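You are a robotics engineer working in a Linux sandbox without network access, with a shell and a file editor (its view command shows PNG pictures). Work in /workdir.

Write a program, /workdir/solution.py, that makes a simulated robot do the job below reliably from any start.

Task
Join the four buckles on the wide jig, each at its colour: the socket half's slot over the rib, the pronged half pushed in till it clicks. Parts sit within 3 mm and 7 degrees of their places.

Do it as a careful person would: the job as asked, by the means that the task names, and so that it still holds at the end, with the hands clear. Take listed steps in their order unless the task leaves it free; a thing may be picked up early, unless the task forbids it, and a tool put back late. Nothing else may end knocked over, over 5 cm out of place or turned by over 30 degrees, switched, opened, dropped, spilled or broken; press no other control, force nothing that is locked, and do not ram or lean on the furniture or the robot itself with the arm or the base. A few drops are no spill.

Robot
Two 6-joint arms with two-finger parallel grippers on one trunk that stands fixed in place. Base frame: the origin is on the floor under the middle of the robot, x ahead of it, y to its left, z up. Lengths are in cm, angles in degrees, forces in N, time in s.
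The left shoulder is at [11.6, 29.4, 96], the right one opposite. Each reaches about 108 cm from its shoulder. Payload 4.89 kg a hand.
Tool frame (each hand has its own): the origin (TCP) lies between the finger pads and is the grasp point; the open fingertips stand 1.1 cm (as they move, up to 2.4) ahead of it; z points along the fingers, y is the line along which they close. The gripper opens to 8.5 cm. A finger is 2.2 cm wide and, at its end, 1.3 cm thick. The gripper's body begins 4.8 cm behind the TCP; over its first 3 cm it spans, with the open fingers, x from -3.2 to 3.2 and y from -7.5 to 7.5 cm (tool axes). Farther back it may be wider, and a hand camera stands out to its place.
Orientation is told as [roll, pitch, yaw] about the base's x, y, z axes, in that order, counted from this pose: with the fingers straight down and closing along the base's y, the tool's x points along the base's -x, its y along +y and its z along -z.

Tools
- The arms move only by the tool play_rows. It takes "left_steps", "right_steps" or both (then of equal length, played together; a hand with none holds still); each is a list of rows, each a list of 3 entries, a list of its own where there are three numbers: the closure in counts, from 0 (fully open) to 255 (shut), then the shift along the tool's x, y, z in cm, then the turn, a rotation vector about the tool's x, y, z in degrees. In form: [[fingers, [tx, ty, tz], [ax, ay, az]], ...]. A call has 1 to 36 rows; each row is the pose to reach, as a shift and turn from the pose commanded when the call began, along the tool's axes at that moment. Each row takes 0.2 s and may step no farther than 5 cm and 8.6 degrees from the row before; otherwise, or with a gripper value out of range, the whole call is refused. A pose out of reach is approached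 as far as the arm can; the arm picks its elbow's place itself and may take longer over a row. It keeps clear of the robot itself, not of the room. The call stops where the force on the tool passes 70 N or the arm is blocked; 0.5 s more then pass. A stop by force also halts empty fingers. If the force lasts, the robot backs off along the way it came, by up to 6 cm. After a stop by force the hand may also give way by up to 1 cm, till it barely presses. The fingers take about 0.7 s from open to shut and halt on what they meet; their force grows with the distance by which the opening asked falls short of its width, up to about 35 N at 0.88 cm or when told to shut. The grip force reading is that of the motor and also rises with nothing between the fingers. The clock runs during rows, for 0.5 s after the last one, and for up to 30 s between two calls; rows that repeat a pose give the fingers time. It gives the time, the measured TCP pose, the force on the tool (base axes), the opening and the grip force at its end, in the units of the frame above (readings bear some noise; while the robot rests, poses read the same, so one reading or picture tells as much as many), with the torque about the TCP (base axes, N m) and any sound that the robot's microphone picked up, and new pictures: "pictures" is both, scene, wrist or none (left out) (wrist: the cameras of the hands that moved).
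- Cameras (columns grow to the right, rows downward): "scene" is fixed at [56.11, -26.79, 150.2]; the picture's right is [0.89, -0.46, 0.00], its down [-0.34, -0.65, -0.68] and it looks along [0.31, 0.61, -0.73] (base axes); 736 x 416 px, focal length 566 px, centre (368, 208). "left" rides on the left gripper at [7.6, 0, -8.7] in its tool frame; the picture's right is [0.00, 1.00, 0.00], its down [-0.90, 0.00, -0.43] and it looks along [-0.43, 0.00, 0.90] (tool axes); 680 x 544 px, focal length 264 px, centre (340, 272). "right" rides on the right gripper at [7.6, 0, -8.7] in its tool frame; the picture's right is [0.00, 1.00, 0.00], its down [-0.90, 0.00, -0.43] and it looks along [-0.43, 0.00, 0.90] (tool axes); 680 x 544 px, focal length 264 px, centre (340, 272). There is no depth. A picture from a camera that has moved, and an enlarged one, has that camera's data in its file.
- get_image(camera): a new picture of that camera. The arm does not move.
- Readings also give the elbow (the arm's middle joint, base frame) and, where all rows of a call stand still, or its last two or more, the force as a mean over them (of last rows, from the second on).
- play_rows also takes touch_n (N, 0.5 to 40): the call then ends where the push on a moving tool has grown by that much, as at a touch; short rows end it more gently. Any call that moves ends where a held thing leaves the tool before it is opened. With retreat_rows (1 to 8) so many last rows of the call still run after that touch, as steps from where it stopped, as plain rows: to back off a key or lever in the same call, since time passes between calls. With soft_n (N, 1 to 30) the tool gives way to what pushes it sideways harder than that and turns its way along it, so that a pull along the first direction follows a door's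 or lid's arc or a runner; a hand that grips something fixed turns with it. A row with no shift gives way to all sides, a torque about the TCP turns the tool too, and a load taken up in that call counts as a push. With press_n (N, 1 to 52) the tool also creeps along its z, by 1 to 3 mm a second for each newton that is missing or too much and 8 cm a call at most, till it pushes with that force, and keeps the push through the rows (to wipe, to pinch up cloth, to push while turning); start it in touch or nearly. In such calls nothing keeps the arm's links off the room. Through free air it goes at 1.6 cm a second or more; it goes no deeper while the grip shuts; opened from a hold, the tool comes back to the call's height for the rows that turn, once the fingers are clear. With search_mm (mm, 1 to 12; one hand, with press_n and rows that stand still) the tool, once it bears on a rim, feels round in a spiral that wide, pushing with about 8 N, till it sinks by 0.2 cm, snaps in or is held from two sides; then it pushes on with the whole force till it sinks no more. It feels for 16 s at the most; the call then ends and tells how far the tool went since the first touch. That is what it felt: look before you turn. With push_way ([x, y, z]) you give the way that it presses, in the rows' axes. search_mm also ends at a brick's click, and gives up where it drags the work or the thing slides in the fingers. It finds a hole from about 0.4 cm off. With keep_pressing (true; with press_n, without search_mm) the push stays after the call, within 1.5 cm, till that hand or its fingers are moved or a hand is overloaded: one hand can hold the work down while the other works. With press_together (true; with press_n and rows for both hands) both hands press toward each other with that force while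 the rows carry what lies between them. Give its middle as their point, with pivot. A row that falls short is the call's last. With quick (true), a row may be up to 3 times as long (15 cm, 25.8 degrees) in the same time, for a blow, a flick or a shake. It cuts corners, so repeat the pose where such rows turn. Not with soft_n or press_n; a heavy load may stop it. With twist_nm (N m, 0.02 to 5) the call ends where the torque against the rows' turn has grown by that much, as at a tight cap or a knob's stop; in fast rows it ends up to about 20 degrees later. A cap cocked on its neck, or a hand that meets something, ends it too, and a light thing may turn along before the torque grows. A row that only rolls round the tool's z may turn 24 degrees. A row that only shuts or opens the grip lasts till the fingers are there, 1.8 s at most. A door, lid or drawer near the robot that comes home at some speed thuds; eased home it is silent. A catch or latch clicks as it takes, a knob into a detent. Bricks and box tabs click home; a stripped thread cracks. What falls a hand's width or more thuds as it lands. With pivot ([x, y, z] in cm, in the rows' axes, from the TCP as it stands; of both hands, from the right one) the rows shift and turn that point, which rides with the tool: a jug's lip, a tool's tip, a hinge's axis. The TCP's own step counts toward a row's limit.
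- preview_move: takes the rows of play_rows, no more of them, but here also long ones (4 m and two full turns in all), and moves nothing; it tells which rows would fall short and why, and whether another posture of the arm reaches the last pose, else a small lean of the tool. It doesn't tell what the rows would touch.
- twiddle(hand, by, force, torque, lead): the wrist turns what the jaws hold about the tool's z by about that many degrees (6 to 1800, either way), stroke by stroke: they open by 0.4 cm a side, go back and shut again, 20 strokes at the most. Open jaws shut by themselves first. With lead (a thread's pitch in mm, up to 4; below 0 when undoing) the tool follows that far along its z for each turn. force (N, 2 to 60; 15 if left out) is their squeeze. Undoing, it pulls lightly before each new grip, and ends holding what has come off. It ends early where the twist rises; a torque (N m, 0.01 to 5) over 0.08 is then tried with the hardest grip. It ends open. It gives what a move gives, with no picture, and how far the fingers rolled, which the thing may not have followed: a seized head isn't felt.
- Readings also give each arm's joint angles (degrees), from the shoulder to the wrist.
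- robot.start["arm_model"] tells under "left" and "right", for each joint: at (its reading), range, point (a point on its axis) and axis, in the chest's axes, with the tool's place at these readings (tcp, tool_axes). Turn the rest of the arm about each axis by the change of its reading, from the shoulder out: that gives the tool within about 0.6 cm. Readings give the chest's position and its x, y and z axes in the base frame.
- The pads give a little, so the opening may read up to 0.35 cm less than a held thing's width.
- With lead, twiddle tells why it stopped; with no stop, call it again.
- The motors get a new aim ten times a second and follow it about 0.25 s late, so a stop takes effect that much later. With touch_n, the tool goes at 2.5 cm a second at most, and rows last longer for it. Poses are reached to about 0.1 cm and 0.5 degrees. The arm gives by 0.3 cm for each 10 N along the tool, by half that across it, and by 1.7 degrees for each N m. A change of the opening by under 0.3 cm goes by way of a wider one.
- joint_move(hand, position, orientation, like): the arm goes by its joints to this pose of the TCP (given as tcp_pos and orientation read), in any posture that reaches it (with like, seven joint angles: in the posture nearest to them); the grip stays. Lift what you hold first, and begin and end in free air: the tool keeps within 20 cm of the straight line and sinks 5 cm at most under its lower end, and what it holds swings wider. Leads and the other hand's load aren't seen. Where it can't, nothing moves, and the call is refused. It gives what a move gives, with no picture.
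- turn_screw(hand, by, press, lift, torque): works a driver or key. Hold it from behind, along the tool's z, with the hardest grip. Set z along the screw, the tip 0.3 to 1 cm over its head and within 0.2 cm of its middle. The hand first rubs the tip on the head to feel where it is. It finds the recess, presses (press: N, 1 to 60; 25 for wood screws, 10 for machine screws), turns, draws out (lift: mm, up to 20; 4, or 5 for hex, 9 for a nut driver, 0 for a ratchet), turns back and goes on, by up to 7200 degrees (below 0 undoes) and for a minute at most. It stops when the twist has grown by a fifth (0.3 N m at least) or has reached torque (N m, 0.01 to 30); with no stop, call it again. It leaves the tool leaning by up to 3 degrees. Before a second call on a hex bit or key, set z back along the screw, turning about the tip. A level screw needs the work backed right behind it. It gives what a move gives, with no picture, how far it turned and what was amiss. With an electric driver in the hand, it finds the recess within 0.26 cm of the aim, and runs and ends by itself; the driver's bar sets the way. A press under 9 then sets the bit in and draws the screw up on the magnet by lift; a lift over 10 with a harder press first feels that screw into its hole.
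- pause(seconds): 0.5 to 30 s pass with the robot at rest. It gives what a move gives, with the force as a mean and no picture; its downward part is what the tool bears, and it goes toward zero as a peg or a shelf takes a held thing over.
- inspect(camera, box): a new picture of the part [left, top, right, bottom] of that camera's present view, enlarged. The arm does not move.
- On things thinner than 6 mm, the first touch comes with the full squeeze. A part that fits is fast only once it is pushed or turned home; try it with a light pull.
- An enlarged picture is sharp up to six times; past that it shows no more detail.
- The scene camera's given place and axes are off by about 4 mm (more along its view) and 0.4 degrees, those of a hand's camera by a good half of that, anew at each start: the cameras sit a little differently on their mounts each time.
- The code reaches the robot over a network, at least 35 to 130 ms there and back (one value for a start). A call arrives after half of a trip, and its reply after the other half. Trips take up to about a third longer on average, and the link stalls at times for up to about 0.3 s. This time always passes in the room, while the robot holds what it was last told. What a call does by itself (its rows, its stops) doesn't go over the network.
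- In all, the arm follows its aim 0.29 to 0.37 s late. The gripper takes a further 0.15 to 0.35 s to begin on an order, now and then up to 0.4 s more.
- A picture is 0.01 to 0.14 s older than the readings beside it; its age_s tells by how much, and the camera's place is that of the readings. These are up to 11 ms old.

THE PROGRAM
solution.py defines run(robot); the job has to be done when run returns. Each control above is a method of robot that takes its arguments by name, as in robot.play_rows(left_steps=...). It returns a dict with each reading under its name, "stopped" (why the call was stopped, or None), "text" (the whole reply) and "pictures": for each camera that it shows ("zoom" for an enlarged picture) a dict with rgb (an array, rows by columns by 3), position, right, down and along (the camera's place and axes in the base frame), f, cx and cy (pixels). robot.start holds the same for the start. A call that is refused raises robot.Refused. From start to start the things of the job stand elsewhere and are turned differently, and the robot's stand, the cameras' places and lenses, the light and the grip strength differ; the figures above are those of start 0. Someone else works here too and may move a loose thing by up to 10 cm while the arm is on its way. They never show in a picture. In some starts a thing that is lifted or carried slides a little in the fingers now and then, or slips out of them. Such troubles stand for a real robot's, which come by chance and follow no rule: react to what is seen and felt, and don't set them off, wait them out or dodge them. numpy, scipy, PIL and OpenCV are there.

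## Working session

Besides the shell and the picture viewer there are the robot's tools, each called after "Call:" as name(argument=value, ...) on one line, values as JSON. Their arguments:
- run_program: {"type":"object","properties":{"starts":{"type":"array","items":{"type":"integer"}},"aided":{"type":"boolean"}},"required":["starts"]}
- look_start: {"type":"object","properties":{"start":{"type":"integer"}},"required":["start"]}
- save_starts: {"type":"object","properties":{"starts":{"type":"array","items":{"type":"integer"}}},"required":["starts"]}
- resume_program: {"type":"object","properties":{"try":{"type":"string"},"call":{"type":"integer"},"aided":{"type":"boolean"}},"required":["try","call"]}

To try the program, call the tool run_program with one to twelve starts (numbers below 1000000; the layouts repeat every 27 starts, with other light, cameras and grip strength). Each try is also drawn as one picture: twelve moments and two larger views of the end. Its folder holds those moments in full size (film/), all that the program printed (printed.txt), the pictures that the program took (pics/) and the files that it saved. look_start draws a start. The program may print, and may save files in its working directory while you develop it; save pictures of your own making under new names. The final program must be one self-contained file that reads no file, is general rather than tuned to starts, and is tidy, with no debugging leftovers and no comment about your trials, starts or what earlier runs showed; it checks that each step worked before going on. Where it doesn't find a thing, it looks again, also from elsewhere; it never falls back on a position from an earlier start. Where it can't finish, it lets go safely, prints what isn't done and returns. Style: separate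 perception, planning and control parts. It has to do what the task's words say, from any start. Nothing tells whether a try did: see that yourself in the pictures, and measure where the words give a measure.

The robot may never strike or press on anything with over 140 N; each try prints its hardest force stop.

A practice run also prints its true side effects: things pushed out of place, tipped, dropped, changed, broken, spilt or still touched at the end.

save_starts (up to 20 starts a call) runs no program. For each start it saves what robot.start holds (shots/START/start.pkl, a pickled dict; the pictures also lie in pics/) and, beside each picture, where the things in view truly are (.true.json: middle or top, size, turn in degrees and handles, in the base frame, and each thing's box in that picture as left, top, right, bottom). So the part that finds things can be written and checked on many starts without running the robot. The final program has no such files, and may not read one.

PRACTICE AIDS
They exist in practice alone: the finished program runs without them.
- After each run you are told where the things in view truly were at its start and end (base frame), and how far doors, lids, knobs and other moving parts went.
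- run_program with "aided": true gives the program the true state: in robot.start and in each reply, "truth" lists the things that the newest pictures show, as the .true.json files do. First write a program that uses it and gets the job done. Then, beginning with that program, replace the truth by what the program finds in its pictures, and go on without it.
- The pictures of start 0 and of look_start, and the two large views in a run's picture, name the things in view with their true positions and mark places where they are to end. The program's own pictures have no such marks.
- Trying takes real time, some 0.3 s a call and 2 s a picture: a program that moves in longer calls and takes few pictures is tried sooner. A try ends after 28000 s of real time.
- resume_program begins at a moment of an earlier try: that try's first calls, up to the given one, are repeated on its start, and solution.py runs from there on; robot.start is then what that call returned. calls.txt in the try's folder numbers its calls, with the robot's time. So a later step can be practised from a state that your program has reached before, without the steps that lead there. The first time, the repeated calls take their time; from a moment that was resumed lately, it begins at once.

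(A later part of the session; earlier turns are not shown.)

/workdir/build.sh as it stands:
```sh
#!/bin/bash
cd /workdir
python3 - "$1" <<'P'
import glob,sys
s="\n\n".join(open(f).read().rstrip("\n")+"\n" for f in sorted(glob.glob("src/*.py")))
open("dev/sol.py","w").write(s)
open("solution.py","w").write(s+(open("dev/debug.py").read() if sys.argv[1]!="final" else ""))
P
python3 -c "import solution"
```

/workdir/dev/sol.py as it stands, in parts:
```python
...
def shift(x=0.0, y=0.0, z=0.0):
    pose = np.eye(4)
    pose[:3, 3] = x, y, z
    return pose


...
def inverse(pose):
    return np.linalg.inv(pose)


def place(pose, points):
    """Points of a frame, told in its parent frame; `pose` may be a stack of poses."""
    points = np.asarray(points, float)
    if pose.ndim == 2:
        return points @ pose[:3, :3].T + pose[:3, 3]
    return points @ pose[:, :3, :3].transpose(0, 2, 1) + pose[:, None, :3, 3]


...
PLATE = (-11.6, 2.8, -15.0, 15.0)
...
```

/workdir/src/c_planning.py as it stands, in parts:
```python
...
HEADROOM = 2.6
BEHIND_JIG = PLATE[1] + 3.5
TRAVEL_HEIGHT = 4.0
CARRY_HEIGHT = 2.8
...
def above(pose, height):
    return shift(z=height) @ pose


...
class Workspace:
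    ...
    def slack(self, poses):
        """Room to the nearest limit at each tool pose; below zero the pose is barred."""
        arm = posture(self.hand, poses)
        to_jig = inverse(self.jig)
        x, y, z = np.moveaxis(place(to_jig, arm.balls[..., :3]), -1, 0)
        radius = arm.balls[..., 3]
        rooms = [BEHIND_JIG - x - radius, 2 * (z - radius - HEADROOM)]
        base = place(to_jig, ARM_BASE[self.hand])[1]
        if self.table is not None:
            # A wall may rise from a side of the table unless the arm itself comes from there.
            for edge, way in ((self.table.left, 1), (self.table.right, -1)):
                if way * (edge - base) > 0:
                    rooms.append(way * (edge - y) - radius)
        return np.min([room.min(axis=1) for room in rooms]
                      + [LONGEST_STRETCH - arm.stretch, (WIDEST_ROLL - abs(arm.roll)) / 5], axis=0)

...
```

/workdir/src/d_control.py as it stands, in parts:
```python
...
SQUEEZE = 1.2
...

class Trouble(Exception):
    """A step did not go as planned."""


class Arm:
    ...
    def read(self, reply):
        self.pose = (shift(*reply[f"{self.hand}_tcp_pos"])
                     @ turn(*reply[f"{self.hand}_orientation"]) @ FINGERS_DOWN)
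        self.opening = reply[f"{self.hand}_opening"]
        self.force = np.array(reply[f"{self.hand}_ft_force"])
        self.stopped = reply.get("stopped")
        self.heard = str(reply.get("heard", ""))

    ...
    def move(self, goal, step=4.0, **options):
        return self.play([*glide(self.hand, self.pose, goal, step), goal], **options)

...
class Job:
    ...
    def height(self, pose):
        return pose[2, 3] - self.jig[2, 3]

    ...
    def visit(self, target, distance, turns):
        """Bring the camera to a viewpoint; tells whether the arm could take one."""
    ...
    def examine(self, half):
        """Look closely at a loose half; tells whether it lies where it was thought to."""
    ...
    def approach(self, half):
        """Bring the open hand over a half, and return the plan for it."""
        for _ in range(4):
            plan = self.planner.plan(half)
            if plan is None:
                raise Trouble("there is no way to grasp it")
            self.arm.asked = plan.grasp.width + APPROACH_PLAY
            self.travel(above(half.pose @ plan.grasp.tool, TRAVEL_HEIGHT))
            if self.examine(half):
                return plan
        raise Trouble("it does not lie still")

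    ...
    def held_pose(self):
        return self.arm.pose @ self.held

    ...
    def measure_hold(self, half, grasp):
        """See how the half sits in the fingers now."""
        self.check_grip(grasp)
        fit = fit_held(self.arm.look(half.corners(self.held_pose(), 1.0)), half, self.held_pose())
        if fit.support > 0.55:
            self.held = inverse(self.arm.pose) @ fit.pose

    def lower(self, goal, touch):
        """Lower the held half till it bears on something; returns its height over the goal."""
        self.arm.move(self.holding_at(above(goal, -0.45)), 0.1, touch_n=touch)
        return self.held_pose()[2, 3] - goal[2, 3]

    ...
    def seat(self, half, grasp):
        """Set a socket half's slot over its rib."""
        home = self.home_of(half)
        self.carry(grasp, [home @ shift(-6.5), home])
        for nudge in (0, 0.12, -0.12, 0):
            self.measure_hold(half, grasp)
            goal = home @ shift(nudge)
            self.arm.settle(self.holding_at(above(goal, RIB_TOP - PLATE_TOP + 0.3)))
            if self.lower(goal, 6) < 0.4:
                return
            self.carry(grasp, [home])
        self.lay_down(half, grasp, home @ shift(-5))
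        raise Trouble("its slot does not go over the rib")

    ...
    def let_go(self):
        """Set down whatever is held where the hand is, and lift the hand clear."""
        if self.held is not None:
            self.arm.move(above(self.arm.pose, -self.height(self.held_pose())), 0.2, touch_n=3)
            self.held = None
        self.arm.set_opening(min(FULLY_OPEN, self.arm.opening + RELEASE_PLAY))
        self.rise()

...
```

View /workdir/dev/m1.png

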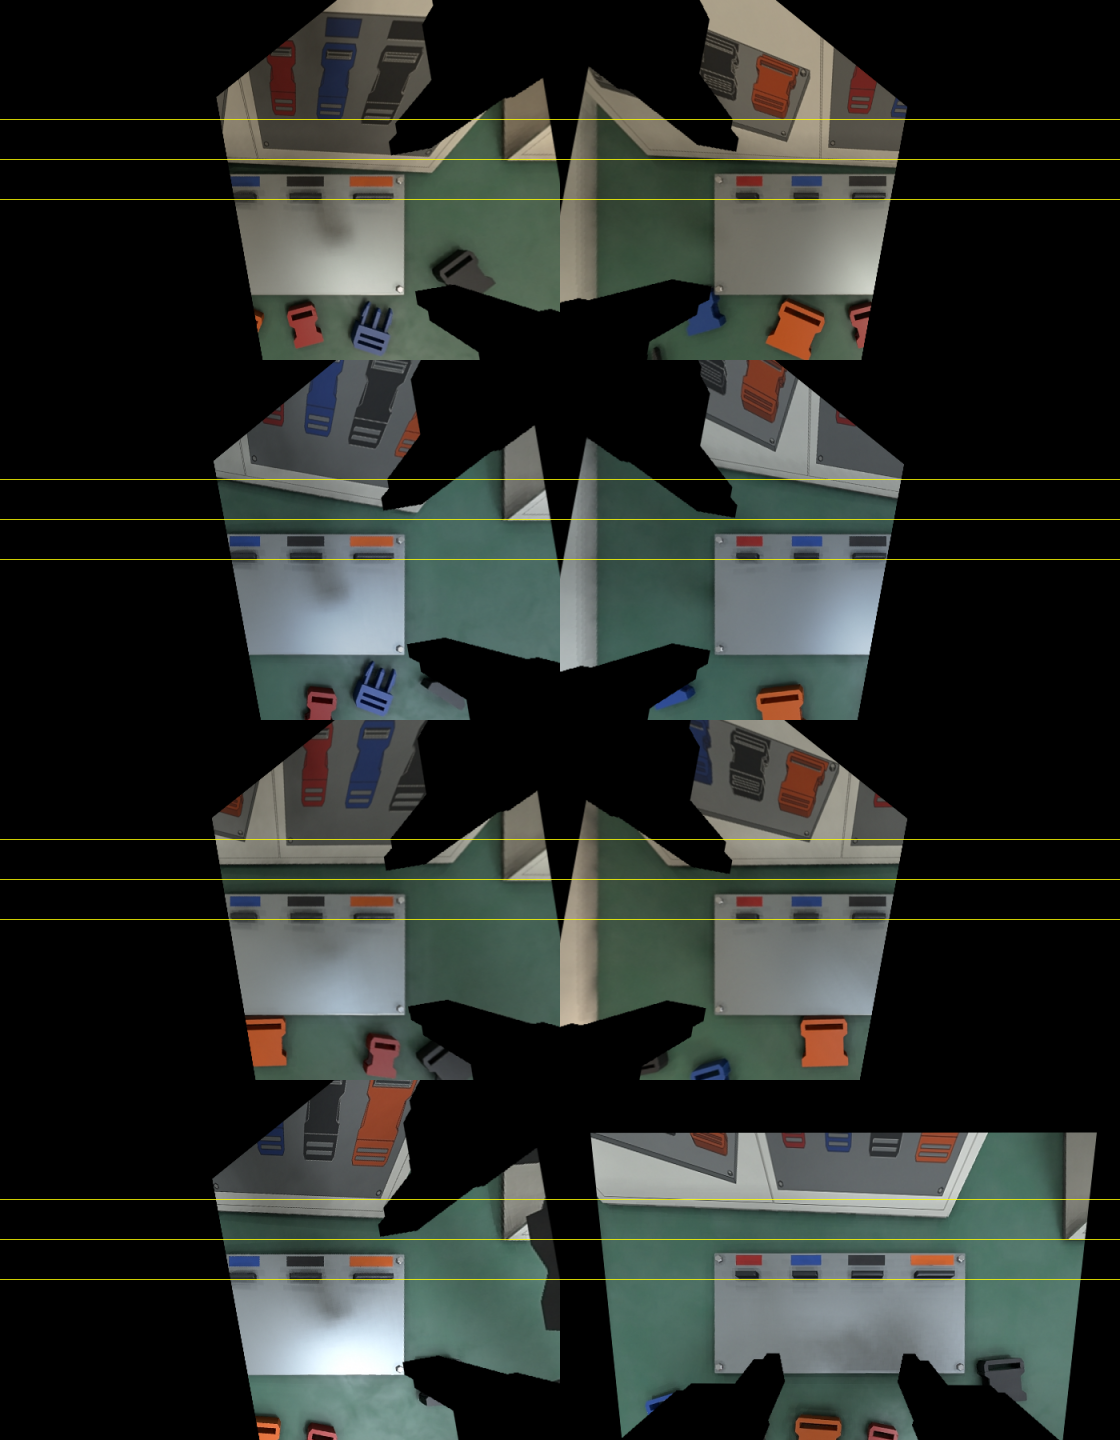

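```bash
cd /workdir; python3 - <<'E'
p='src/c_planning.py'; s=open(p).read()
s=s.replace("BEHIND_JIG = PLATE[1] + 3.5\n","CARD_LEAN = np.radians(24)\n")
s=s.replace('''        rooms = [BEHIND_JIG - x - radius, 2 * (z - radius - HEADROOM)]
''','''        # The instruction card may rise right behind the jig, leaning back.
        rooms = [(PLATE[1] - x) * np.cos(CARD_LEAN) + z * np.sin(CARD_LEAN) - radius,
                 2 * (z - radius - HEADROOM)]
''')
open(p,'w').write(s)
p='src/d_control.py'; s=open(p).read()
s=s.replace('''        for nudge in (0, 0.12, -0.12, 0):
            self.measure_hold(half, grasp)
            goal = home @ shift(nudge)
''','''        for nudge in ((0, 0), (0, 0), (0.1, 0.1), (-0.1, -0.1), (0.1, -0.1), (-0.1, 0.1)):
            self.measure_hold(half, grasp)
            goal = home @ shift(*nudge)
''').replace("if self.lower(goal, 6) < 0.4:","if self.lower(goal, 12) < 0.4:")
s=s.replace('''        if self.held is not None:
            self.arm.move(above(self.arm.pose, -self.height(self.held_pose())), 0.2, touch_n=3)
            self.held = None
''','''        if self.held is not None and self.arm.opening > self.arm.asked + SQUEEZE / 2:
            self.arm.move(above(self.arm.pose, -self.height(self.held_pose())), 0.2, touch_n=3)
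        self.held = None
''')
s=s.replace('''            if plan is None:
                raise Trouble("there is no way to grasp it")
            self.arm.asked''','''            if plan is None:
                middle = place(inverse(self.jig) @ half.pose, half.middle)
                if self.visit(middle, 20, CLOSE_TURNS) and not self.examine(half):
                    continue
                raise Trouble("there is no way to grasp it")
            self.arm.asked''')
s=s.replace('''

class Trouble(''','''CLOSE_TURNS = [(facing, tilt) for tilt in (0, 15, -25, 30) for facing in (0, 45, -45, 90, -90, 135)]


class Trouble(''')
open(p,'w').write(s)
E
./build.sh dev; cd dev; python3 t5.py | cut -c1-220
```

```text
0 l reds:0/0/c0.4 blus:-90/-20/c2.0 blas:0/5/c0.5 oras:0/0/c1.2 redp:0/-10/c0.2 blup:0/-10/c0.2 blap:-90/-35/c2.3>[-19.   2.]0>0/-10/c0.2 orap:0/-5/c1.5 1.0
1 r reds:180/-25/c0.1 blus:-90/-25/c2.1 blas:180/-20/c0.0 oras:0/-10/c0.2 redp:180/-20/c0.0 blup:180/-20/c0.0 blap:180/-20/c0.0 orap:0/-20/c0.0 1.1
2 r reds:180/-20/c0.0 blus:-90/-20/c2.0 blas:0/-10/c0.2 oras:180/-20/c0.0 redp:180/-20/c0.0 blup:0/-20/c0.0 blap:180/-20/c0.0 orap:0/-20/c0.0 1.0
3 l reds:0/0/c0.4 blus:-90/-30/c2.2 blas:0/15/c0.7 oras:0/10/c0.6 redp:0/-10/c0.2 blup:0/-10/c0.2 blap:0/25/c0.9 orap:0/-5/c1.5 0.8
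4 r reds:180/-25/c0.1 blus:180/-20/c0.0 blas:180/-20/c0.0 oras:180/-20/c0.0 redp:180/-20/c0.0 blup:180/-20/c0.0 blap:90/20/c2.8>[-19.   2.]0>0/-20/c0.0 orap:0/-20/c0.0 1.1
5 r reds:180/-25/c0.1 blus:180/-20/c0.0 blas:180/-20/c0.0 oras:180/-20/c0.0 redp:180/-25/c0.1 blup:180/-20/c0.0 blap:0/-20/c0.0 orap:0/-20/c0.0 1.1
6 r reds:180/-25/c0.1 blus:180/-20/c0.0 blas:0/-10/c0.2 oras:180/-20/c0.0 redp:180/-20/c0.0 blup:180/-20/c0.0 blap:-90/-25/c2.1>[-19.  -2.]0>0/-20/c0.0 orap:0/-20/c0.0 1.2
7 r reds:180/-40/c0.4 blus:180/-35/c0.3 blas:180/-20/c0.8 oras:180/-20/c0.0 redp:180/-25/c0.1 blup:180/-20/c0.0 blap:180/-20/c0.0 orap:0/-20/c0.0 1.0
8 l reds:0/0/c0.4 blus:-90/-25/c2.1 blas:0/5/c0.5 oras:0/10/c0.6 redp:0/-10/c0.2 blup:0/-10/c0.2 blap:0/0/c0.4 orap:0/-5/c1.5 0.9
9 r reds:180/-45/c0.5 blus:180/-45/c0.5 blas:180/-25/c0.1 oras:180/-20/c0.0 redp:180/-30/c0.2 blup:180/-20/c0.0 blap:180/-20/c0.0 orap:0/-20/c0.0 1.0
10 r reds:180/-40/c1.2 blus:180/-40/c0.4 blas:180/-20/c0.0 oras:180/-20/c0.0 redp:180/-30/c0.2 blup:180/-20/c0.0 blap:180/-20/c0.0 orap:0/-20/c0.0 1.0
11 r reds:180/-25/c0.1 blus:180/-40/c1.2 blas:180/-20/c0.0 oras:180/-20/c0.0 redp:180/-20/c0.0 blup:180/-20/c0.0 blap:0/-20/c0.0 orap:0/-20/c0.0 1.0
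12 r reds:180/-25/c0.1 blus:180/-20/c0.0 blas:0/-10/c0.2 oras:180/-20/c0.0 redp:180/-20/c0.0 blup:180/-20/c0.0 blap:180/-20/c0.0 orap:0/-20/c0.0 1.0
13 l reds:0/10/c0.6 blus:-90/-20/c2.0 blas:0/5/c0.5 oras:0/0/c1.2 redp:0/-10/c0.2 blup:0/-10/c0.2 blap:0/-10/c0.2 orap:0/-5/c1.5 0.8
14 r reds:0/0/c0.4 blus:180/-20/c0.0 blas:0/-10/c0.2 oras:180/-20/c0.0 redp:180/-20/c0.0 blup:0/-20/c0.0 blap:180/-20/c0.0 orap:0/-20/c0.0 1.3
15 r reds:180/-20/c0.0 blus:180/-20/c0.0 blas:0/-10/c0.2 oras:180/-40/c0.4 redp:180/-20/c0.0 blup:0/-20/c0.0 blap:-90/-35/c2.3>[-19.   2.]0>0/-20/c0.0 orap:0/-20/c0.0 1.3
16 r reds:180/-25/c0.1 blus:-90/-25/c2.1 blas:0/-10/c0.2 oras:180/-20/c0.0 redp:180/-20/c0.0 blup:180/-20/c0.0 blap:180/-20/c0.0 orap:0/-20/c0.0 1.1
17 r reds:180/-25/c0.1 blus:180/-45/c0.5 blas:180/-20/c0.8 oras:180/-35/c0.3 redp:180/-20/c0.0 blup:0/-10/c0.2 blap:180/-20/c0.0 orap:0/-20/c0.0 1.0
18 r reds:180/-25/c0.1 blus:180/-45/c1.3 blas:180/-20/c0.0 oras:180/-20/c0.0 redp:180/-20/c0.0 blup:180/-20/c0.0 blap:0/-20/c0.0 orap:0/-20/c0.0 1.0
19 l reds:0/20/c0.8 blus:-90/-25/c2.1 blas:0/5/c0.5 oras:0/10/c0.6 redp:0/-10/c0.2 blup:0/-10/c0.2 blap:0/5/c0.5 orap:0/-5/c1.5 0.9
20 r reds:180/-30/c0.2 blus:180/-20/c0.0 blas:180/-20/c0.0 oras:180/-20/c0.0 redp:180/-20/c0.0 blup:180/-20/c0.0 blap:-90/-35/c2.3>[-19.   4.]0>0/-20/c0.0 orap:0/-20/c0.0 1.2
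21 r reds:180/-20/c0.8 blus:-90/-20/c2.0 blas:0/-20/c0.8 oras:180/-20/c0.0 redp:180/-20/c0.0 blup:0/-20/c0.0 blap:0/-20/c0.0 orap:0/-20/c0.0 1.1
22 r reds:180/-25/c0.1 blus:180/-20/c0.0 blas:180/-20/c0.0 oras:180/-20/c0.0 redp:180/-20/c0.0 blup:180/-20/c0.0 blap:180/-35/c0.3 orap:0/-20/c0.0 1.0
23 r reds:180/-25/c0.1 blus:180/-25/c0.1 blas:180/-20/c0.0 oras:0/-20/c0.8 redp:180/-35/c0.3 blup:180/-20/c0.0 blap:180/-20/c0.0 orap:0/-20/c0.0 1.0
24 r reds:180/-30/c0.2 blus:180/-45/c1.3 blas:180/-20/c0.0 oras:180/-20/c0.0 redp:180/-20/c0.0 blup:0/-10/c0.2 blap:180/-20/c0.0 orap:0/-20/c0.0 1.1
25 r reds:180/-20/c0.0 blus:0/5/c0.5 blas:0/5/c1.3 oras:180/-20/c0.0 redp:180/-20/c0.0 blup:0/-20/c0.0 blap:-90/-40/c2.4>[-19.  -2.]0>0/-20/c0.0 orap:0/-20/c0.0 1.3
26 r reds:180/-25/c0.1 blus:180/-30/c0.2 blas:180/-20/c0.0 oras:180/-20/c0.0 redp:180/-20/c0.0 blup:180/-20/c0.0 blap:180/-20/c0.0 orap:0/-20/c0.0 1.1
```

Call:
run_program(starts=[1,2,3,4,6,7,10,11,13,20,21,25])

```text
start 1: the program ran to its end; ended at 334 s after 177 calls; force stops 0; side effects: none; picture: runs/011_start1/film.png
truly, at the start (base frame, cm): buckle socket half middle [78.2, -34.2, 74.6], turned -121.0 degrees; buckle socket half middle [101.5, -20.5, 74.6], turned -151.0 degrees; buckle socket half middle [72.7, -48.5, 74.6], turned -164.0 degrees; buckle socket half middle [87.1, -26.8, 74.6], turned -136.0 degrees; buckle prong half middle [78.8, -22.3, 74.6], turned -161.0 degrees; buckle prong half middle [61.5, -33.7, 74.6], turned -170.0 degrees; buckle prong half middle [89.5, -8.1, 74.6], turned -155.0 degrees; buckle prong half middle [67.6, -24.9, 74.6], turned -135.0 degrees; large lock shell middle [55.6, -60.9, 76.4], turned -135.0 degrees; large lock plunger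 middle [49.3, -54.5, 76.1], turned -135.0 degrees; large lock shell middle [50.3, -66.2, 76.4], turned -135.0 degrees; large lock plunger middle [44.0, -59.8, 76.1], turned -135.0 degrees; lock parts board middle [47.1, -62.9, 75.6], turned -135.0 degrees; large lock shell middle [45.0, -71.5, 76.4], turned -135.0 degrees; large lock plunger middle [38.7, -65.1, 76.1], turned -135.0 degrees; large lock spring middle [41.8, -68.2, 75.7], turned -135.0 degrees
truly, at the end (base frame, cm): buckle socket half middle [100.8, -32.5, 75.6], turned -135.0 degrees; buckle socket half middle [96.0, -37.2, 75.6], turned -135.0 degrees; buckle socket half middle [90.7, -42.2, 75.6], turned -135.0 degrees; buckle socket half middle [85.1, -47.5, 75.6], turned -135.0 degrees; buckle prong half middle [99.2, -30.8, 75.6], turned -135.0 degrees; buckle prong half middle [94.3, -35.6, 75.6], turned -135.0 degrees; buckle prong half middle [89.1, -40.5, 75.6], turned -135.0 degrees; buckle prong half middle [83.5, -45.9, 75.6], turned -135.0 degrees; leaflet middle [108.0, -54.6, 87.3], turned -139.0 degrees
  lower -0.00 from [0.08, -0.04, 0.67] [-0.1, 0.0, 0.3] to [0.07, 0.0, -0.0] [-0.1, 0.0, -0.1] F [-0.9, 0.4, 0.1]
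     t=252.4 stop=None heard=snap F=[-7.4, 6.4, 1.2]
   slide True [0.13, 0.07, -0.01] [0.1, 0.3, 0.1] F [-9.8, -0.7, 1.2]
   check v25 blue pronged half True [0.07, 0.06, 0.0] [0.0, 0.0, 0.0] sup 0.87 1.0
      sight v26 black pronged half [('L', 0.65, 0.93)]
   examine v26 black pronged half [-26.81, 20.15, 0.0] [0.0, 0.0, -19.7] moved [0.02, -0.03, 0.0] [0.0, 0.0, -0.0]
t=259.0 == black pronged half 180/-20/c0.0 final
   picked op 4.68 off [-0.05, -0.0, -0.01]
   held v27 [-0.03, -0.05, 0.01] [0.0, 0.2, 0.2] sup 0.99 0.9
     t=275.4 stop=TOUCH heard= F=[0.2, 0.2, 0.4]
   lower -0.01 from [-0.03, 0.05, 0.6] [-0.1, 0.2, 0.3] to [-0.09, 0.12, -0.01] [0.0, 0.2, -0.2] F [0.0, 0.3, 0.4]
     t=281.9 stop=None heard=snap F=[-2.1, 3.5, 0.6]
   slide True [0.06, 0.04, 0.04] [0.4, 0.2, 0.4] F [-4.0, 1.0, 0.6]
   check v28 black pronged half True [0.08, 0.04, 0.0] [0.0, 0.0, 0.3] sup 0.87 1.0
   examine v29 orange pronged half [-30.69, -7.31, 0.0] [0.0, 0.0, 0.3] moved [-0.01, 0.19, 0.46] [10.4, 0.8, -0.3]
   examine v30 orange pronged half [-30.69, -7.28, 0.0] [0.0, 0.0, 0.3] moved [0.01, 0.03, 0.0] [0.0, 0.0, 0.1]
t=299.3 == orange pronged half 0/-20/c0.0 final
   picked op 5.39 off [0.04, 0.0, 0.0]
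   held v31 [-0.01, -0.01, 0.06] [0.3, -0.2, 0.0] sup 1.0 0.91
     t=316.8 stop=TOUCH heard= F=[0.5, 1.1, 0.4]
   lower 0.04 from [-0.01, -0.05, 0.61] [-0.0, 0.0, -0.1] to [0.01, 0.05, 0.04] [-0.0, 0.0, -0.1] F [-0.4, 1.1, 0.4]
     t=325.2 stop=None heard=snap F=[-6.2, 3.7, 0.5]
   slide True [0.1, 0.0, -0.0] [0.1, 0.1, -0.0] F [-7.0, -1.8, 0.5]
   check v32 orange pronged half True [0.09, -0.01, 0.0] [0.0, 0.0, 0.1] sup 1.0 1.0
   check v33 red socket half True [0.04, 0.06, 0.0] [0.0, 0.0, -0.1] sup 0.86 1.0
   check v33 red pronged half True [-0.02, 0.0, 0.0] [0.0, 0.0, -0.1] sup 1.0 1.0
   check v34 blue socket half True [0.05, 0.05, 0.0] [0.0, 0.0, -0.0] sup 0.83 1.0
   check v34 blue pronged half True [-0.03, 0.0, 0.0] [0.0, 0.0, -0.0] sup 1.0 1.0
   check v35 black socket half True [0.04, 0.01, 0.0] [0.0, 0.0, 0.3] sup 0.85 1.0
   check v35 black pronged half True [-0.02, 0.0, 0.0] [0.0, 0.0, -0.1] sup 1.0 1.0
   check v36 orange socket half True [0.05, -0.01, 0.0] [0.0, 0.0, -0.1] sup 0.84 1.0
   check v36 orange pronged half True [-0.02, 0.0, 0.0] [0.0, 0.0, 0.1] sup 0.98 1.0
All four buckles are joined.
real 456 cpu 30 robot 331.8 pictures 36

start 2: the program ran to its end; ended at 323 s after 179 calls; force stops 0; side effects: none; picture: runs/011_start2/film.png
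truly, at the start (base frame, cm): buckle socket half middle [76.9, -32.9, 74.6], turned -129.0 degrees; buckle socket half middle [96.7, -25.0, 74.6], turned -121.0 degrees; buckle socket half middle [72.0, -56.6, 74.6], turned -103.0 degrees; buckle socket half middle [82.9, -27.5, 74.6], turned -135.0 degrees; buckle prong half middle [78.6, -21.5, 74.6], turned -128.0 degrees; buckle prong half middle [59.5, -36.2, 74.6], turned -174.0 degrees; buckle prong half middle [92.4, -13.9, 74.6], turned -106.0 degrees; buckle prong half middle [69.9, -27.9, 74.6], turned -167.0 degrees; large lock shell middle [52.1, -64.4, 76.4], turned -135.0 degrees; large lock plunger middle [45.7, -58.1, 76.1], turned -135.0 degrees; large lock shell middle [46.8, -69.7, 76.4], turned -135.0 degrees; large lock plunger middle [40.4, -63.4, 76.1], turned -135.0 degrees; lock parts board middle [43.6, -66.5, 75.6], turned -135.0 degrees; large lock shell middle [41.5, -75.0, 76.4], turned -135.0 degrees; large lock spring middle [38.3, -71.8, 75.7], turned -135.0 degrees; large lock plunger middle [35.1, -68.7, 76.1], turned -135.0 degrees
truly, at the end (base frame, cm): buckle socket half middle [97.2, -36.1, 75.6], turned -135.0 degrees; buckle socket half middle [92.4, -40.7, 75.6], turned -135.0 degrees; buckle socket half middle [87.1, -45.7, 75.6], turned -135.0 degrees; buckle socket half middle [81.5, -51.1, 75.6], turned -135.0 degrees; buckle prong half middle [95.6, -34.5, 75.6], turned -135.0 degrees; buckle prong half middle [90.8, -39.1, 75.6], turned -135.0 degrees; buckle prong half middle [85.5, -44.1, 75.6], turned -135.0 degrees; buckle prong half middle [79.9, -49.5, 75.6], turned -135.0 degrees; leaflet middle [99.5, -56.4, 87.3], turned -141.0 degrees; large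 lock shell middle [52.1, -64.4, 76.4], turned -135.0 degrees
8 off [0.01, 0.0, 0.06]
   held v24 [0.03, -0.03, -0.01] [-0.3, -0.2, -0.0] sup 1.0 0.88
     t=229.6 stop=TOUCH heard= F=[-0.5, 0.1, 0.7]
   lower 0.00 from [-0.08, -0.07, 0.54] [-0.3, -0.1, 0.2] to [-0.0, 0.01, 0.0] [-0.3, -0.1, 0.1] F [-0.4, -0.3, 0.7]
     t=237.3 stop=None heard=snap F=[-13.4, 8.0, 4.7]
   slide True [0.03, 0.02, -0.02] [-0.2, 0.4, 0.0] F [-15.1, -3.8, 4.7]
   check v25 blue pronged half True [0.02, 0.01, 0.0] [0.0, 0.0, -0.0] sup 1.0 1.0
   examine v26 black pronged half [-20.76, 22.9, 0.0] [0.0, 0.0, 29.1] moved [-0.02, 0.05, 0.0] [0.0, 0.0, -0.2]
t=249.7 == black pronged half 180/-20/c0.0 final
   picked op 4.74 off [-0.02, -0.0, 0.03]
   held v27 [-0.03, 0.04, -0.04] [-0.1, 0.1, -0.4] sup 0.97 0.9
     t=270.8 stop=TOUCH heard= F=[-0.1, 0.0, 0.1]
   lower -0.06 from [0.02, -0.01, 0.67] [-0.0, 0.2, 0.1] to [-0.04, 0.08, -0.06] [-0.0, 0.1, 0.1] F [-0.1, -0.1, 0.1]
     t=277.0 stop=None heard=snap F=[-3.5, 4.1, 3.0]
   slide True [-0.1, 0.01, -0.0] [0.1, -0.1, -0.1] F [-5.4, 0.4, 3.0]
   check v28 black pronged half True [-0.05, -0.01, 0.0] [0.0, 0.0, -0.1] sup 0.87 1.0
   examine v29 orange pronged half [-26.82, -2.54, 0.0] [0.0, 0.0, -32.4] moved [-0.0, 0.03, 0.0] [0.0, 0.0, -0.0]
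t=289.1 == orange pronged half 0/-20/c0.0 final
   picked op 5.42 off [0.01, 0.0, 0.09]
   held v30 [0.05, 0.02, -0.01] [-0.2, -0.2, 0.1] sup 1.0 0.91
     t=309.1 stop=TOUCH heard= F=[-1.4, -0.7, 0.6]
   lower -0.02 from [-0.03, -0.01, 0.56] [0.1, -0.1, -0.0] to [-0.04, -0.05, -0.02] [0.1, -0.1, -0.0] F [-0.5, -1.5, 0.6]
     t=316.1 stop=None heard=snap F=[-3.0, 0.0, 0.8]
   slide True [0.07, 0.03, 0.02] [-0.0, 0.1, -0.0] F [-2.1, -2.1, 0.8]
   check v31 orange pronged half True [0.06, 0.01, 0.0] [0.0, 0.0, -0.0] sup 1.0 1.0
   check v32 red socket half True [0.06, -0.02, 0.0] [0.0, 0.0, 0.1] sup 0.86 1.0
   check v32 red pronged half True [-0.02, 0.0, 0.0] [0.0, 0.0, 0.1] sup 1.0 1.0
   check v33 blue socket half True [0.06, 0.08, 0.0] [0.0, 0.0, -0.2] sup 0.84 1.0
   check v33 blue pronged half True [-0.03, -0.0, 0.0] [0.0, 0.0, 0.0] sup 1.0 1.0
   check v34 black socket half True [0.04, -0.02, 0.0] [0.0, 0.0, -0.2] sup 0.78 1.0
   check v34 black pronged half True [-0.02, -0.0, 0.0] [0.0, 0.0, 0.1] sup 0.92 1.0
   check v35 orange socket half True [0.05, -0.02, 0.0] [0.0, 0.0, -0.1] sup 0.84 1.0
   check v35 orange pronged half True [-0.03, -0.0, 0.0] [0.0, 0.0, -0.0] sup 0.99 1.0
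All four buckles are joined.
real 441 cpu 26 robot 321.7 pictures 35

start 3: the program ran to its end; ended at 369 s after 216 calls; force stops 0; side effects: none; picture: runs/011_start3/film.png
truly, at the start (base frame, cm): buckle socket half middle [77.5, 22.2, 74.6], turned -90.0 degrees; buckle socket half middle [78.1, 47.6, 74.6], turned -57.0 degrees; buckle socket half middle [90.7, 4.5, 74.6], turned -99.0 degrees; buckle socket half middle [79.7, 34.3, 74.6], turned -83.0 degrees; buckle prong half middle [70.6, 33.4, 74.6], turned -96.0 degrees; buckle prong half middle [77.1, 8.7, 74.6], turned -119.0 degrees; buckle prong half middle [67.0, 41.2, 74.6], turned -80.0 degrees; buckle prong half middle [66.5, 24.4, 74.6], turned -95.0 degrees; large lock plunger middle [73.4, -13.7, 76.1], turned -90.0 degrees; large lock spring middle [77.8, -13.7, 75.7], turned -90.0 degrees; large lock plunger middle [73.4, -21.2, 76.1], turned -90.0 degrees; large lock shell middle [82.4, -13.7, 76.4], turned -90.0 degrees; lock parts board middle [77.8, -21.2, 75.6], turned -90.0 degrees; large lock plunger middle [73.4, -28.7, 76.1], turned -90.0 degrees
truly, at the end (base frame, cm): buckle socket half middle [94.3, 38.3, 75.6], turned -90.0 degrees; buckle socket half middle [94.2, 31.4, 75.6], turned -90.0 degrees; buckle socket half middle [94.0, 24.2, 75.6], turned -90.0 degrees; buckle socket half middle [93.8, 16.4, 75.6], turned -90.0 degrees; buckle prong half middle [92.0, 38.3, 75.6], turned -90.0 degrees; buckle prong half middle [91.9, 31.4, 75.6], turned -90.0 degrees; buckle prong half middle [91.7, 24.2, 75.6], turned -90.0 degrees; buckle prong half middle [91.5, 16.4, 75.6], turned -90.0 degrees; leaflet middle [113.6, 31.4, 87.3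], turned -91.0 degrees; large lock shell middle [82.4, -13.7, 76.4], turned -90.0 degrees
rd= F=[0.2, 0.0, -0.1]
   lower 0.03 from [0.0, -0.06, 0.59] [-0.1, 0.0, -0.1] to [0.02, -0.01, 0.03] [-0.1, 0.0, -0.1] F [0.2, 0.0, -0.1]
     t=281.3 stop=None heard=snap F=[-6.6, -0.4, 3.0]
   slide True [0.05, 0.01, -0.01] [-0.2, 0.1, -0.3] F [-6.6, -0.4, 3.0]
   check v35 blue pronged half True [0.05, 0.0, 0.0] [0.0, 0.0, -0.3] sup 1.0 1.0
   examine v36 black pronged half [-28.84, 13.66, 0.0] [0.0, 0.0, 10.4] moved [0.07, -0.01, 0.0] [0.0, 0.0, -0.1]
t=287.5 == black pronged half 0/25/c0.9 final
   picked op 4.67 off [-0.02, 0.0, 0.06]
   held v37 [-0.03, -0.04, -0.02] [0.0, -0.5, -0.1] sup 0.98 0.87
     t=302.9 stop=TOUCH heard= F=[-0.3, -0.3, 0.1]
   lower -0.03 from [0.01, 0.05, 0.6] [0.1, -0.1, 0.1] to [-0.09, 0.09, -0.03] [-0.3, 0.1, 0.1] F [-0.3, -0.3, 0.1]
   slide False [0.36, -0.01, -0.0] [0.0, 0.1, -0.2] F [-5.8, 1.1, 1.1]
   held v38 [-0.14, -0.01, -0.0] [-0.4, -0.1, 0.3] sup 0.99 0.87
     t=330.6 stop=None heard=snap F=[-4.0, 0.2, 0.9]
   slide True [0.15, 0.03, -0.01] [-0.1, 0.1, 0.1] F [-4.0, 0.2, 0.9]
   check v39 black pronged half True [0.14, -0.03, 0.0] [0.0, 0.0, 0.2] sup 0.99 1.0
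   examine v40 orange pronged half [-29.55, -3.01, 0.0] [0.0, 0.0, -4.7] moved [0.05, 0.05, 0.0] [0.0, 0.0, 0.2]
t=336.2 == orange pronged half 0/-5/c1.5 final
   picked op 5.39 off [-0.02, 0.0, 0.01]
   held v41 [0.04, -0.01, 0.04] [0.0, 0.1, -0.2] sup 1.0 0.92
     t=353.5 stop=TOUCH heard= F=[-0.2, -0.1, 0.8]
   lower 0.01 from [-0.01, 0.06, 0.59] [-0.1, 0.0, -0.0] to [0.0, -0.05, 0.01] [-0.1, 0.0, -0.0] F [-0.2, -0.1, 0.8]
     t=361.7 stop=None heard=snap F=[-10.2, 1.8, 2.4]
   slide True [0.1, 0.02, 0.05] [0.2, 0.0, -0.1] F [-10.2, 1.8, 2.4]
   check v42 orange pronged half True [0.07, -0.03, 0.0] [0.0, 0.0, -0.0] sup 1.0 1.0
   check v43 red socket half True [0.08, 0.02, 0.0] [0.0, 0.0, 0.1] sup 0.86 1.0
   check v43 red pronged half True [-0.03, 0.0, 0.0] [0.0, 0.0, 0.1] sup 1.0 1.0
   check v44 blue socket half True [0.08, -0.02, 0.0] [0.0, 0.0, 0.1] sup 0.83 1.0
   check v44 blue pronged half True [-0.03, 0.0, 0.0] [0.0, 0.0, 0.2] sup 1.0 1.0
   check v45 black socket half True [0.08, -0.05, 0.0] [0.0, 0.0, 0.3] sup 0.82 1.0
   check v45 black pronged half True [-0.03, 0.0, 0.0] [0.0, 0.0, -0.1] sup 1.0 1.0
   check v46 orange socket half True [0.08, -0.09, 0.0] [0.0, 0.0, 0.2] sup 0.84 1.0
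   check v46 orange pronged half True [-0.03, 0.0, 0.0] [0.0, 0.0, -0.0] sup 0.99 1.0
All four buckles are joined.
real 530 cpu 61 robot 367.0 pictures 46

start 4: the program ran to its end; ended at 311 s after 179 calls; force stops 0; side effects: none; picture: runs/011_start4/film.png
truly, at the start (base frame, cm): buckle socket half middle [80.2, -31.1, 74.6], turned -119.0 degrees; buckle socket half middle [91.9, -19.2, 74.6], turned -142.0 degrees; buckle socket half middle [70.1, -46.0, 74.6], turned -156.0 degrees; buckle socket half middle [83.3, -23.5, 74.6], turned -132.0 degrees; buckle prong half middle [76.7, -19.9, 74.6], turned -140.0 degrees; buckle prong half middle [61.0, -34.9, 74.6], turned -167.0 degrees; buckle prong half middle [98.1, -10.2, 74.6], turned -165.0 degrees; buckle prong half middle [71.3, -26.6, 74.6], turned -114.0 degrees; large lock plunger middle [49.3, -54.5, 76.1], turned -135.0 degrees; large lock shell middle [55.6, -60.9, 76.4], turned -135.0 degrees; large lock plunger middle [44.0, -59.8, 76.1], turned -135.0 degrees; large lock spring middle [47.1, -62.9, 75.7], turned -135.0 degrees; large lock shell middle [50.3, -66.2, 76.4], turned -135.0 degrees; lock parts board middle [47.1, -62.9, 75.6], turned -135.0 degrees; large lock plunger middle [38.7, -65.1, 76.1], turned -135.0 degrees; large lock spring middle [41.8, -68.2, 75.7], turned -135.0 degrees
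truly, at the end (base frame, cm): buckle socket half middle [100.9, -32.5, 75.6], turned -135.0 degrees; buckle socket half middle [95.9, -37.2, 75.6], turned -136.0 degrees; buckle socket half middle [90.6, -42.2, 75.6], turned -135.0 degrees; buckle socket half middle [85.1, -47.5, 75.6], turned -135.0 degrees; buckle prong half middle [99.2, -30.8, 75.6], turned -135.0 degrees; buckle prong half middle [94.3, -35.6, 75.6], turned -136.0 degrees; buckle prong half middle [98.1, -10.2, 74.6], turned -165.0 degrees; buckle prong half middle [83.5, -45.9, 75.6], turned -135.0 degrees; leaflet middle [106.3, -53.6, 87.3], turned -135.0 degrees
]
   slide True [0.08, -0.04, -0.0] [-0.1, 0.2, -0.2] F [-11.7, -2.9, 2.7]
   check v32 orange pronged half True [0.04, -0.05, 0.0] [0.0, 0.0, -0.3] sup 1.0 1.0
   check v33 red socket half True [0.02, 0.06, 0.0] [0.0, 0.0, -0.1] sup 0.88 1.0
   check v33 red pronged half True [-0.03, 0.0, 0.0] [0.0, 0.0, -0.0] sup 1.0 1.0
   check v34 blue socket half True [0.01, -0.03, 0.0] [0.0, 0.0, -0.6] sup 0.85 1.0
   check v34 blue pronged half True [-0.01, 0.0, 0.0] [0.0, 0.0, 0.1] sup 1.0 1.0
   check v35 black socket half True [-0.0, -0.08, 0.0] [0.0, 0.0, -0.1] sup 0.99 1.0
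   check v36 orange socket half True [0.03, 0.03, 0.0] [0.0, 0.0, -0.1] sup 0.85 1.0
   check v36 orange pronged half True [-0.01, 0.0, 0.0] [0.0, 0.0, 0.1] sup 0.98 1.0
      sight v38 black pronged half []
      sight v40 black pronged half [('T', 0.61, 0.4), ('L', 0.61, 0.29)]
      sight v42 black pronged half [('T', 0.58, 0.64), ('T', 0.59, 0.47), ('L', 0.58, 0.47), ('L', 0.59, 0.43)]
  survey black pronged half None
   check v43 red socket half True [0.07, 0.04, 0.0] [0.0, 0.0, -0.0] sup 0.86 1.0
   check v43 red pronged half True [-0.02, 0.0, 0.0] [0.0, 0.0, -0.1] sup 1.0 1.0
   check v44 blue socket half True [0.04, -0.05, 0.0] [0.0, 0.0, -0.5] sup 0.85 1.0
   check v44 blue pronged half True [-0.01, 0.0, 0.0] [0.0, 0.0, 0.0] sup 1.0 1.0
   check v45 black socket half True [0.04, -0.09, 0.0] [0.0, 0.0, -0.1] sup 0.99 1.0
   check v46 orange socket half True [0.06, 0.02, 0.0] [0.0, 0.0, -0.1] sup 0.84 1.0
   check v46 orange pronged half True [-0.0, 0.0, 0.0] [0.0, 0.0, -0.0] sup 1.0 1.0
      sight v48 black pronged half []
      sight v50 black pronged half [('T', 0.61, 0.39), ('L', 0.61, 0.33)]
      sight v52 black pronged half [('T', 0.58, 0.61), ('T', 0.59, 0.51), ('L', 0.59, 0.49), ('L', 0.58, 0.45)]
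  survey black pronged half None
   check v53 red socket half True [0.06, 0.0, 0.0] [0.0, 0.0, -0.1] sup 0.86 1.0
   check v53 red pronged half True [-0.01, 0.0, 0.0] [0.0, 0.0, 0.0] sup 1.0 1.0
   check v54 blue socket half True [0.04, -0.05, 0.0] [0.0, 0.0, -0.6] sup 0.85 1.0
   check v54 blue pronged half True [-0.01, 0.0, 0.0] [0.0, 0.0, 0.1] sup 1.0 1.0
   check v55 black socket half True [0.04, -0.09, 0.0] [0.0, 0.0, -0.1] sup 0.99 1.0
   check v56 orange socket half True [0.07, 0.02, 0.0] [0.0, 0.0, -0.2] sup 0.84 1.0
   check v56 orange pronged half True [-0.01, -0.01, 0.0] [0.0, 0.0, -0.0] sup 0.99 1.0
Not fitted: black pronged half
real 502 cpu 47 robot 308.9 pictures 56

start 6: the program ran to its end; ended at 339 s after 190 calls; force stops 0; side effects: none; picture: runs/011_start6/film.png
truly, at the start (base frame, cm): buckle socket half middle [76.2, -28.5, 74.6], turned -158.0 degrees; buckle socket half middle [92.2, -19.9, 74.6], turned -114.0 degrees; buckle socket half middle [74.2, -50.6, 74.6], turned -120.0 degrees; buckle socket half middle [86.1, -24.2, 74.6], turned -123.0 degrees; buckle prong half middle [77.7, -18.2, 74.6], turned -107.0 degrees; buckle prong half middle [64.4, -43.2, 74.6], turned -128.0 degrees; buckle prong half middle [93.7, -10.2, 74.6], turned -150.0 degrees; buckle prong half middle [68.7, -24.2, 74.6], turned -134.0 degrees; large lock plunger middle [49.3, -54.5, 76.1], turned -135.0 degrees; large lock spring middle [52.4, -57.6, 75.7], turned -135.0 degrees; large lock shell middle [55.6, -60.9, 76.4], turned -135.0 degrees; large lock plunger middle [44.0, -59.8, 76.1], turned -135.0 degrees; large lock spring middle [47.1, -62.9, 75.7], turned -135.0 degrees; large lock shell middle [50.3, -66.2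, 76.4], turned -135.0 degrees; lock parts board middle [47.1, -62.9, 75.6], turned -135.0 degrees; large lock plunger middle [38.7, -65.1, 76.1], turned -135.0 degrees
truly, at the end (base frame, cm): buckle socket half middle [100.8, -32.5, 75.6], turned -135.0 degrees; buckle socket half middle [95.9, -37.2, 75.6], turned -135.0 degrees; buckle socket half middle [90.7, -42.2, 75.6], turned -135.0 degrees; buckle socket half middle [85.1, -47.5, 75.6], turned -135.0 degrees; buckle prong half middle [99.2, -30.9, 75.6], turned -135.0 degrees; buckle prong half middle [94.3, -35.6, 75.6], turned -135.0 degrees; buckle prong half middle [89.1, -40.5, 75.6], turned -135.0 degrees; buckle prong half middle [83.5, -45.9, 75.6], turned -135.0 degrees; leaflet middle [108.1, -54.4, 87.3], turned -134.0 degrees; large lock shell middle [55.6, -60.9, 76.4], turned -135.0 degrees
.4, 21.6, 0.0] [0.0, 0.0, -14.6] moved [0.05, -0.02, 0.0] [0.0, 0.0, 0.1]
t=242.0 == black pronged half -90/-25/c2.1 [-19.25, -14.0, 0.0] [0.0, 0.0, -0.0]
   picked op 5.55 off [0.02, -0.0, -0.02]
   held v27 [0.05, -0.11, -0.08] [-1.6, -0.1, -0.1] sup 0.99 0.94
     t=261.8 stop=TOUCH heard= F=[0.1, 0.5, 0.4]
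   lower -0.02 from [-0.05, -0.06, 0.87] [0.2, -0.1, -0.1] to [0.02, 0.05, -0.02] [0.2, -0.1, -0.1] F [-0.3, 0.4, 0.4]
      sight v28 black pronged half [('L', 0.68, 0.95)]
   examine v28 black pronged half [-19.23, -13.92, 0.0] [0.0, 0.0, -0.6] moved [0.02, 0.08, 0.0] [0.0, 0.0, -0.6]
t=269.1 == black pronged half 0/-20/c0.0 final
   picked op 4.68 off [-0.03, 0.0, 0.09]
   held v29 [-0.03, -0.01, -0.0] [0.0, 0.6, -0.1] sup 0.99 0.89
     t=287.6 stop=TOUCH heard= F=[0.3, 0.5, 0.4]
   lower 0.02 from [0.02, 0.0, 0.61] [0.2, 0.1, -0.1] to [0.01, -0.08, 0.02] [0.2, 0.1, -0.1] F [-0.1, 0.6, 0.4]
     t=294.1 stop=None heard=snap F=[-2.7, 3.5, -1.2]
   slide True [0.01, 0.01, 0.03] [0.0, 0.3, -0.0] F [-4.4, 0.6, -1.2]
   check v30 black pronged half True [-0.01, -0.01, 0.0] [0.0, 0.0, -0.1] sup 1.0 1.0
   examine v31 orange pronged half [-30.37, -5.98, 0.0] [0.0, 0.0, 1.1] moved [0.03, 0.02, 0.0] [0.0, 0.0, 0.0]
t=300.4 == orange pronged half 0/-20/c0.0 final
   picked op 5.39 off [-0.01, 0.0, -0.01]
   held v32 [0.01, -0.0, 0.03] [0.2, 0.1, 0.0] sup 1.0 0.9
     t=321.9 stop=TOUCH heard= F=[-0.3, 0.2, 0.3]
   lower 0.02 from [0.02, 0.03, 0.58] [0.3, -0.4, 0.0] to [0.04, -0.02, 0.02] [-0.2, -0.2, -0.0] F [-0.4, -0.1, 0.3]
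     t=330.6 stop=None heard=snap F=[-9.3, 6.9, 2.2]
   slide True [0.08, 0.01, 0.0] [-0.1, 0.2, 0.2] F [-11.5, -1.7, 2.2]
   check v33 orange pronged half True [0.07, -0.01, 0.0] [0.0, 0.0, 0.2] sup 1.0 1.0
   check v34 red socket half True [0.06, 0.04, 0.0] [0.0, 0.0, -0.1] sup 0.86 1.0
   check v34 red pronged half True [-0.03, -0.0, 0.0] [0.0, 0.0, 0.0] sup 1.0 1.0
   check v35 blue socket half True [0.06, -0.01, 0.0] [0.0, 0.0, 0.2] sup 0.84 1.0
   check v35 blue pronged half True [-0.03, 0.0, 0.0] [0.0, 0.0, 0.1] sup 1.0 1.0
   check v36 black socket half True [0.05, 0.02, 0.0] [0.0, 0.0, -0.2] sup 0.74 1.0
   check v36 black pronged half True [-0.02, -0.01, 0.0] [0.0, 0.0, -0.2] sup 1.0 1.0
   check v37 orange socket half True [0.05, 0.04, 0.0] [0.0, 0.0, -0.1] sup 0.85 1.0
   check v37 orange pronged half True [-0.02, -0.0, 0.0] [0.0, 0.0, -0.1] sup 0.97 1.0
All four buckles are joined.
real 483 cpu 28 robot 336.6 pictures 37

start 7: the program ran to its end; ended at 302 s after 170 calls; force stops 0; side effects: none; picture: runs/011_start7/film.png
truly, at the start (base frame, cm): buckle socket half middle [81.6, -33.3, 74.6], turned -142.0 degrees; buckle socket half middle [102.3, -17.0, 74.6], turned -108.0 degrees; buckle socket half middle [71.2, -43.1, 74.6], turned -171.0 degrees; buckle socket half middle [83.5, -25.1, 74.6], turned -131.0 degrees; buckle prong half middle [82.5, -14.6, 74.6], turned -146.0 degrees; buckle prong half middle [60.9, -41.3, 74.6], turned -131.0 degrees; buckle prong half middle [88.0, -10.1, 74.6], turned -115.0 degrees; buckle prong half middle [71.6, -22.2, 74.6], turned -144.0 degrees; large lock shell middle [55.6, -60.9, 76.4], turned -135.0 degrees; large lock plunger middle [49.3, -54.5, 76.1], turned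 -135.0 degrees; large lock shell middle [50.3, -66.2, 76.4], turned -135.0 degrees; large lock plunger middle [44.0, -59.8, 76.1], turned -135.0 degrees; large lock spring middle [47.1, -62.9, 75.7], turned -135.0 degrees; lock parts board middle [47.1, -62.9, 75.6], turned -135.0 degrees; large lock shell middle [45.0, -71.5, 76.4], turned -135.0 degrees; large lock plunger middle [38.7, -65.1, 76.1], turned -135.0 degrees
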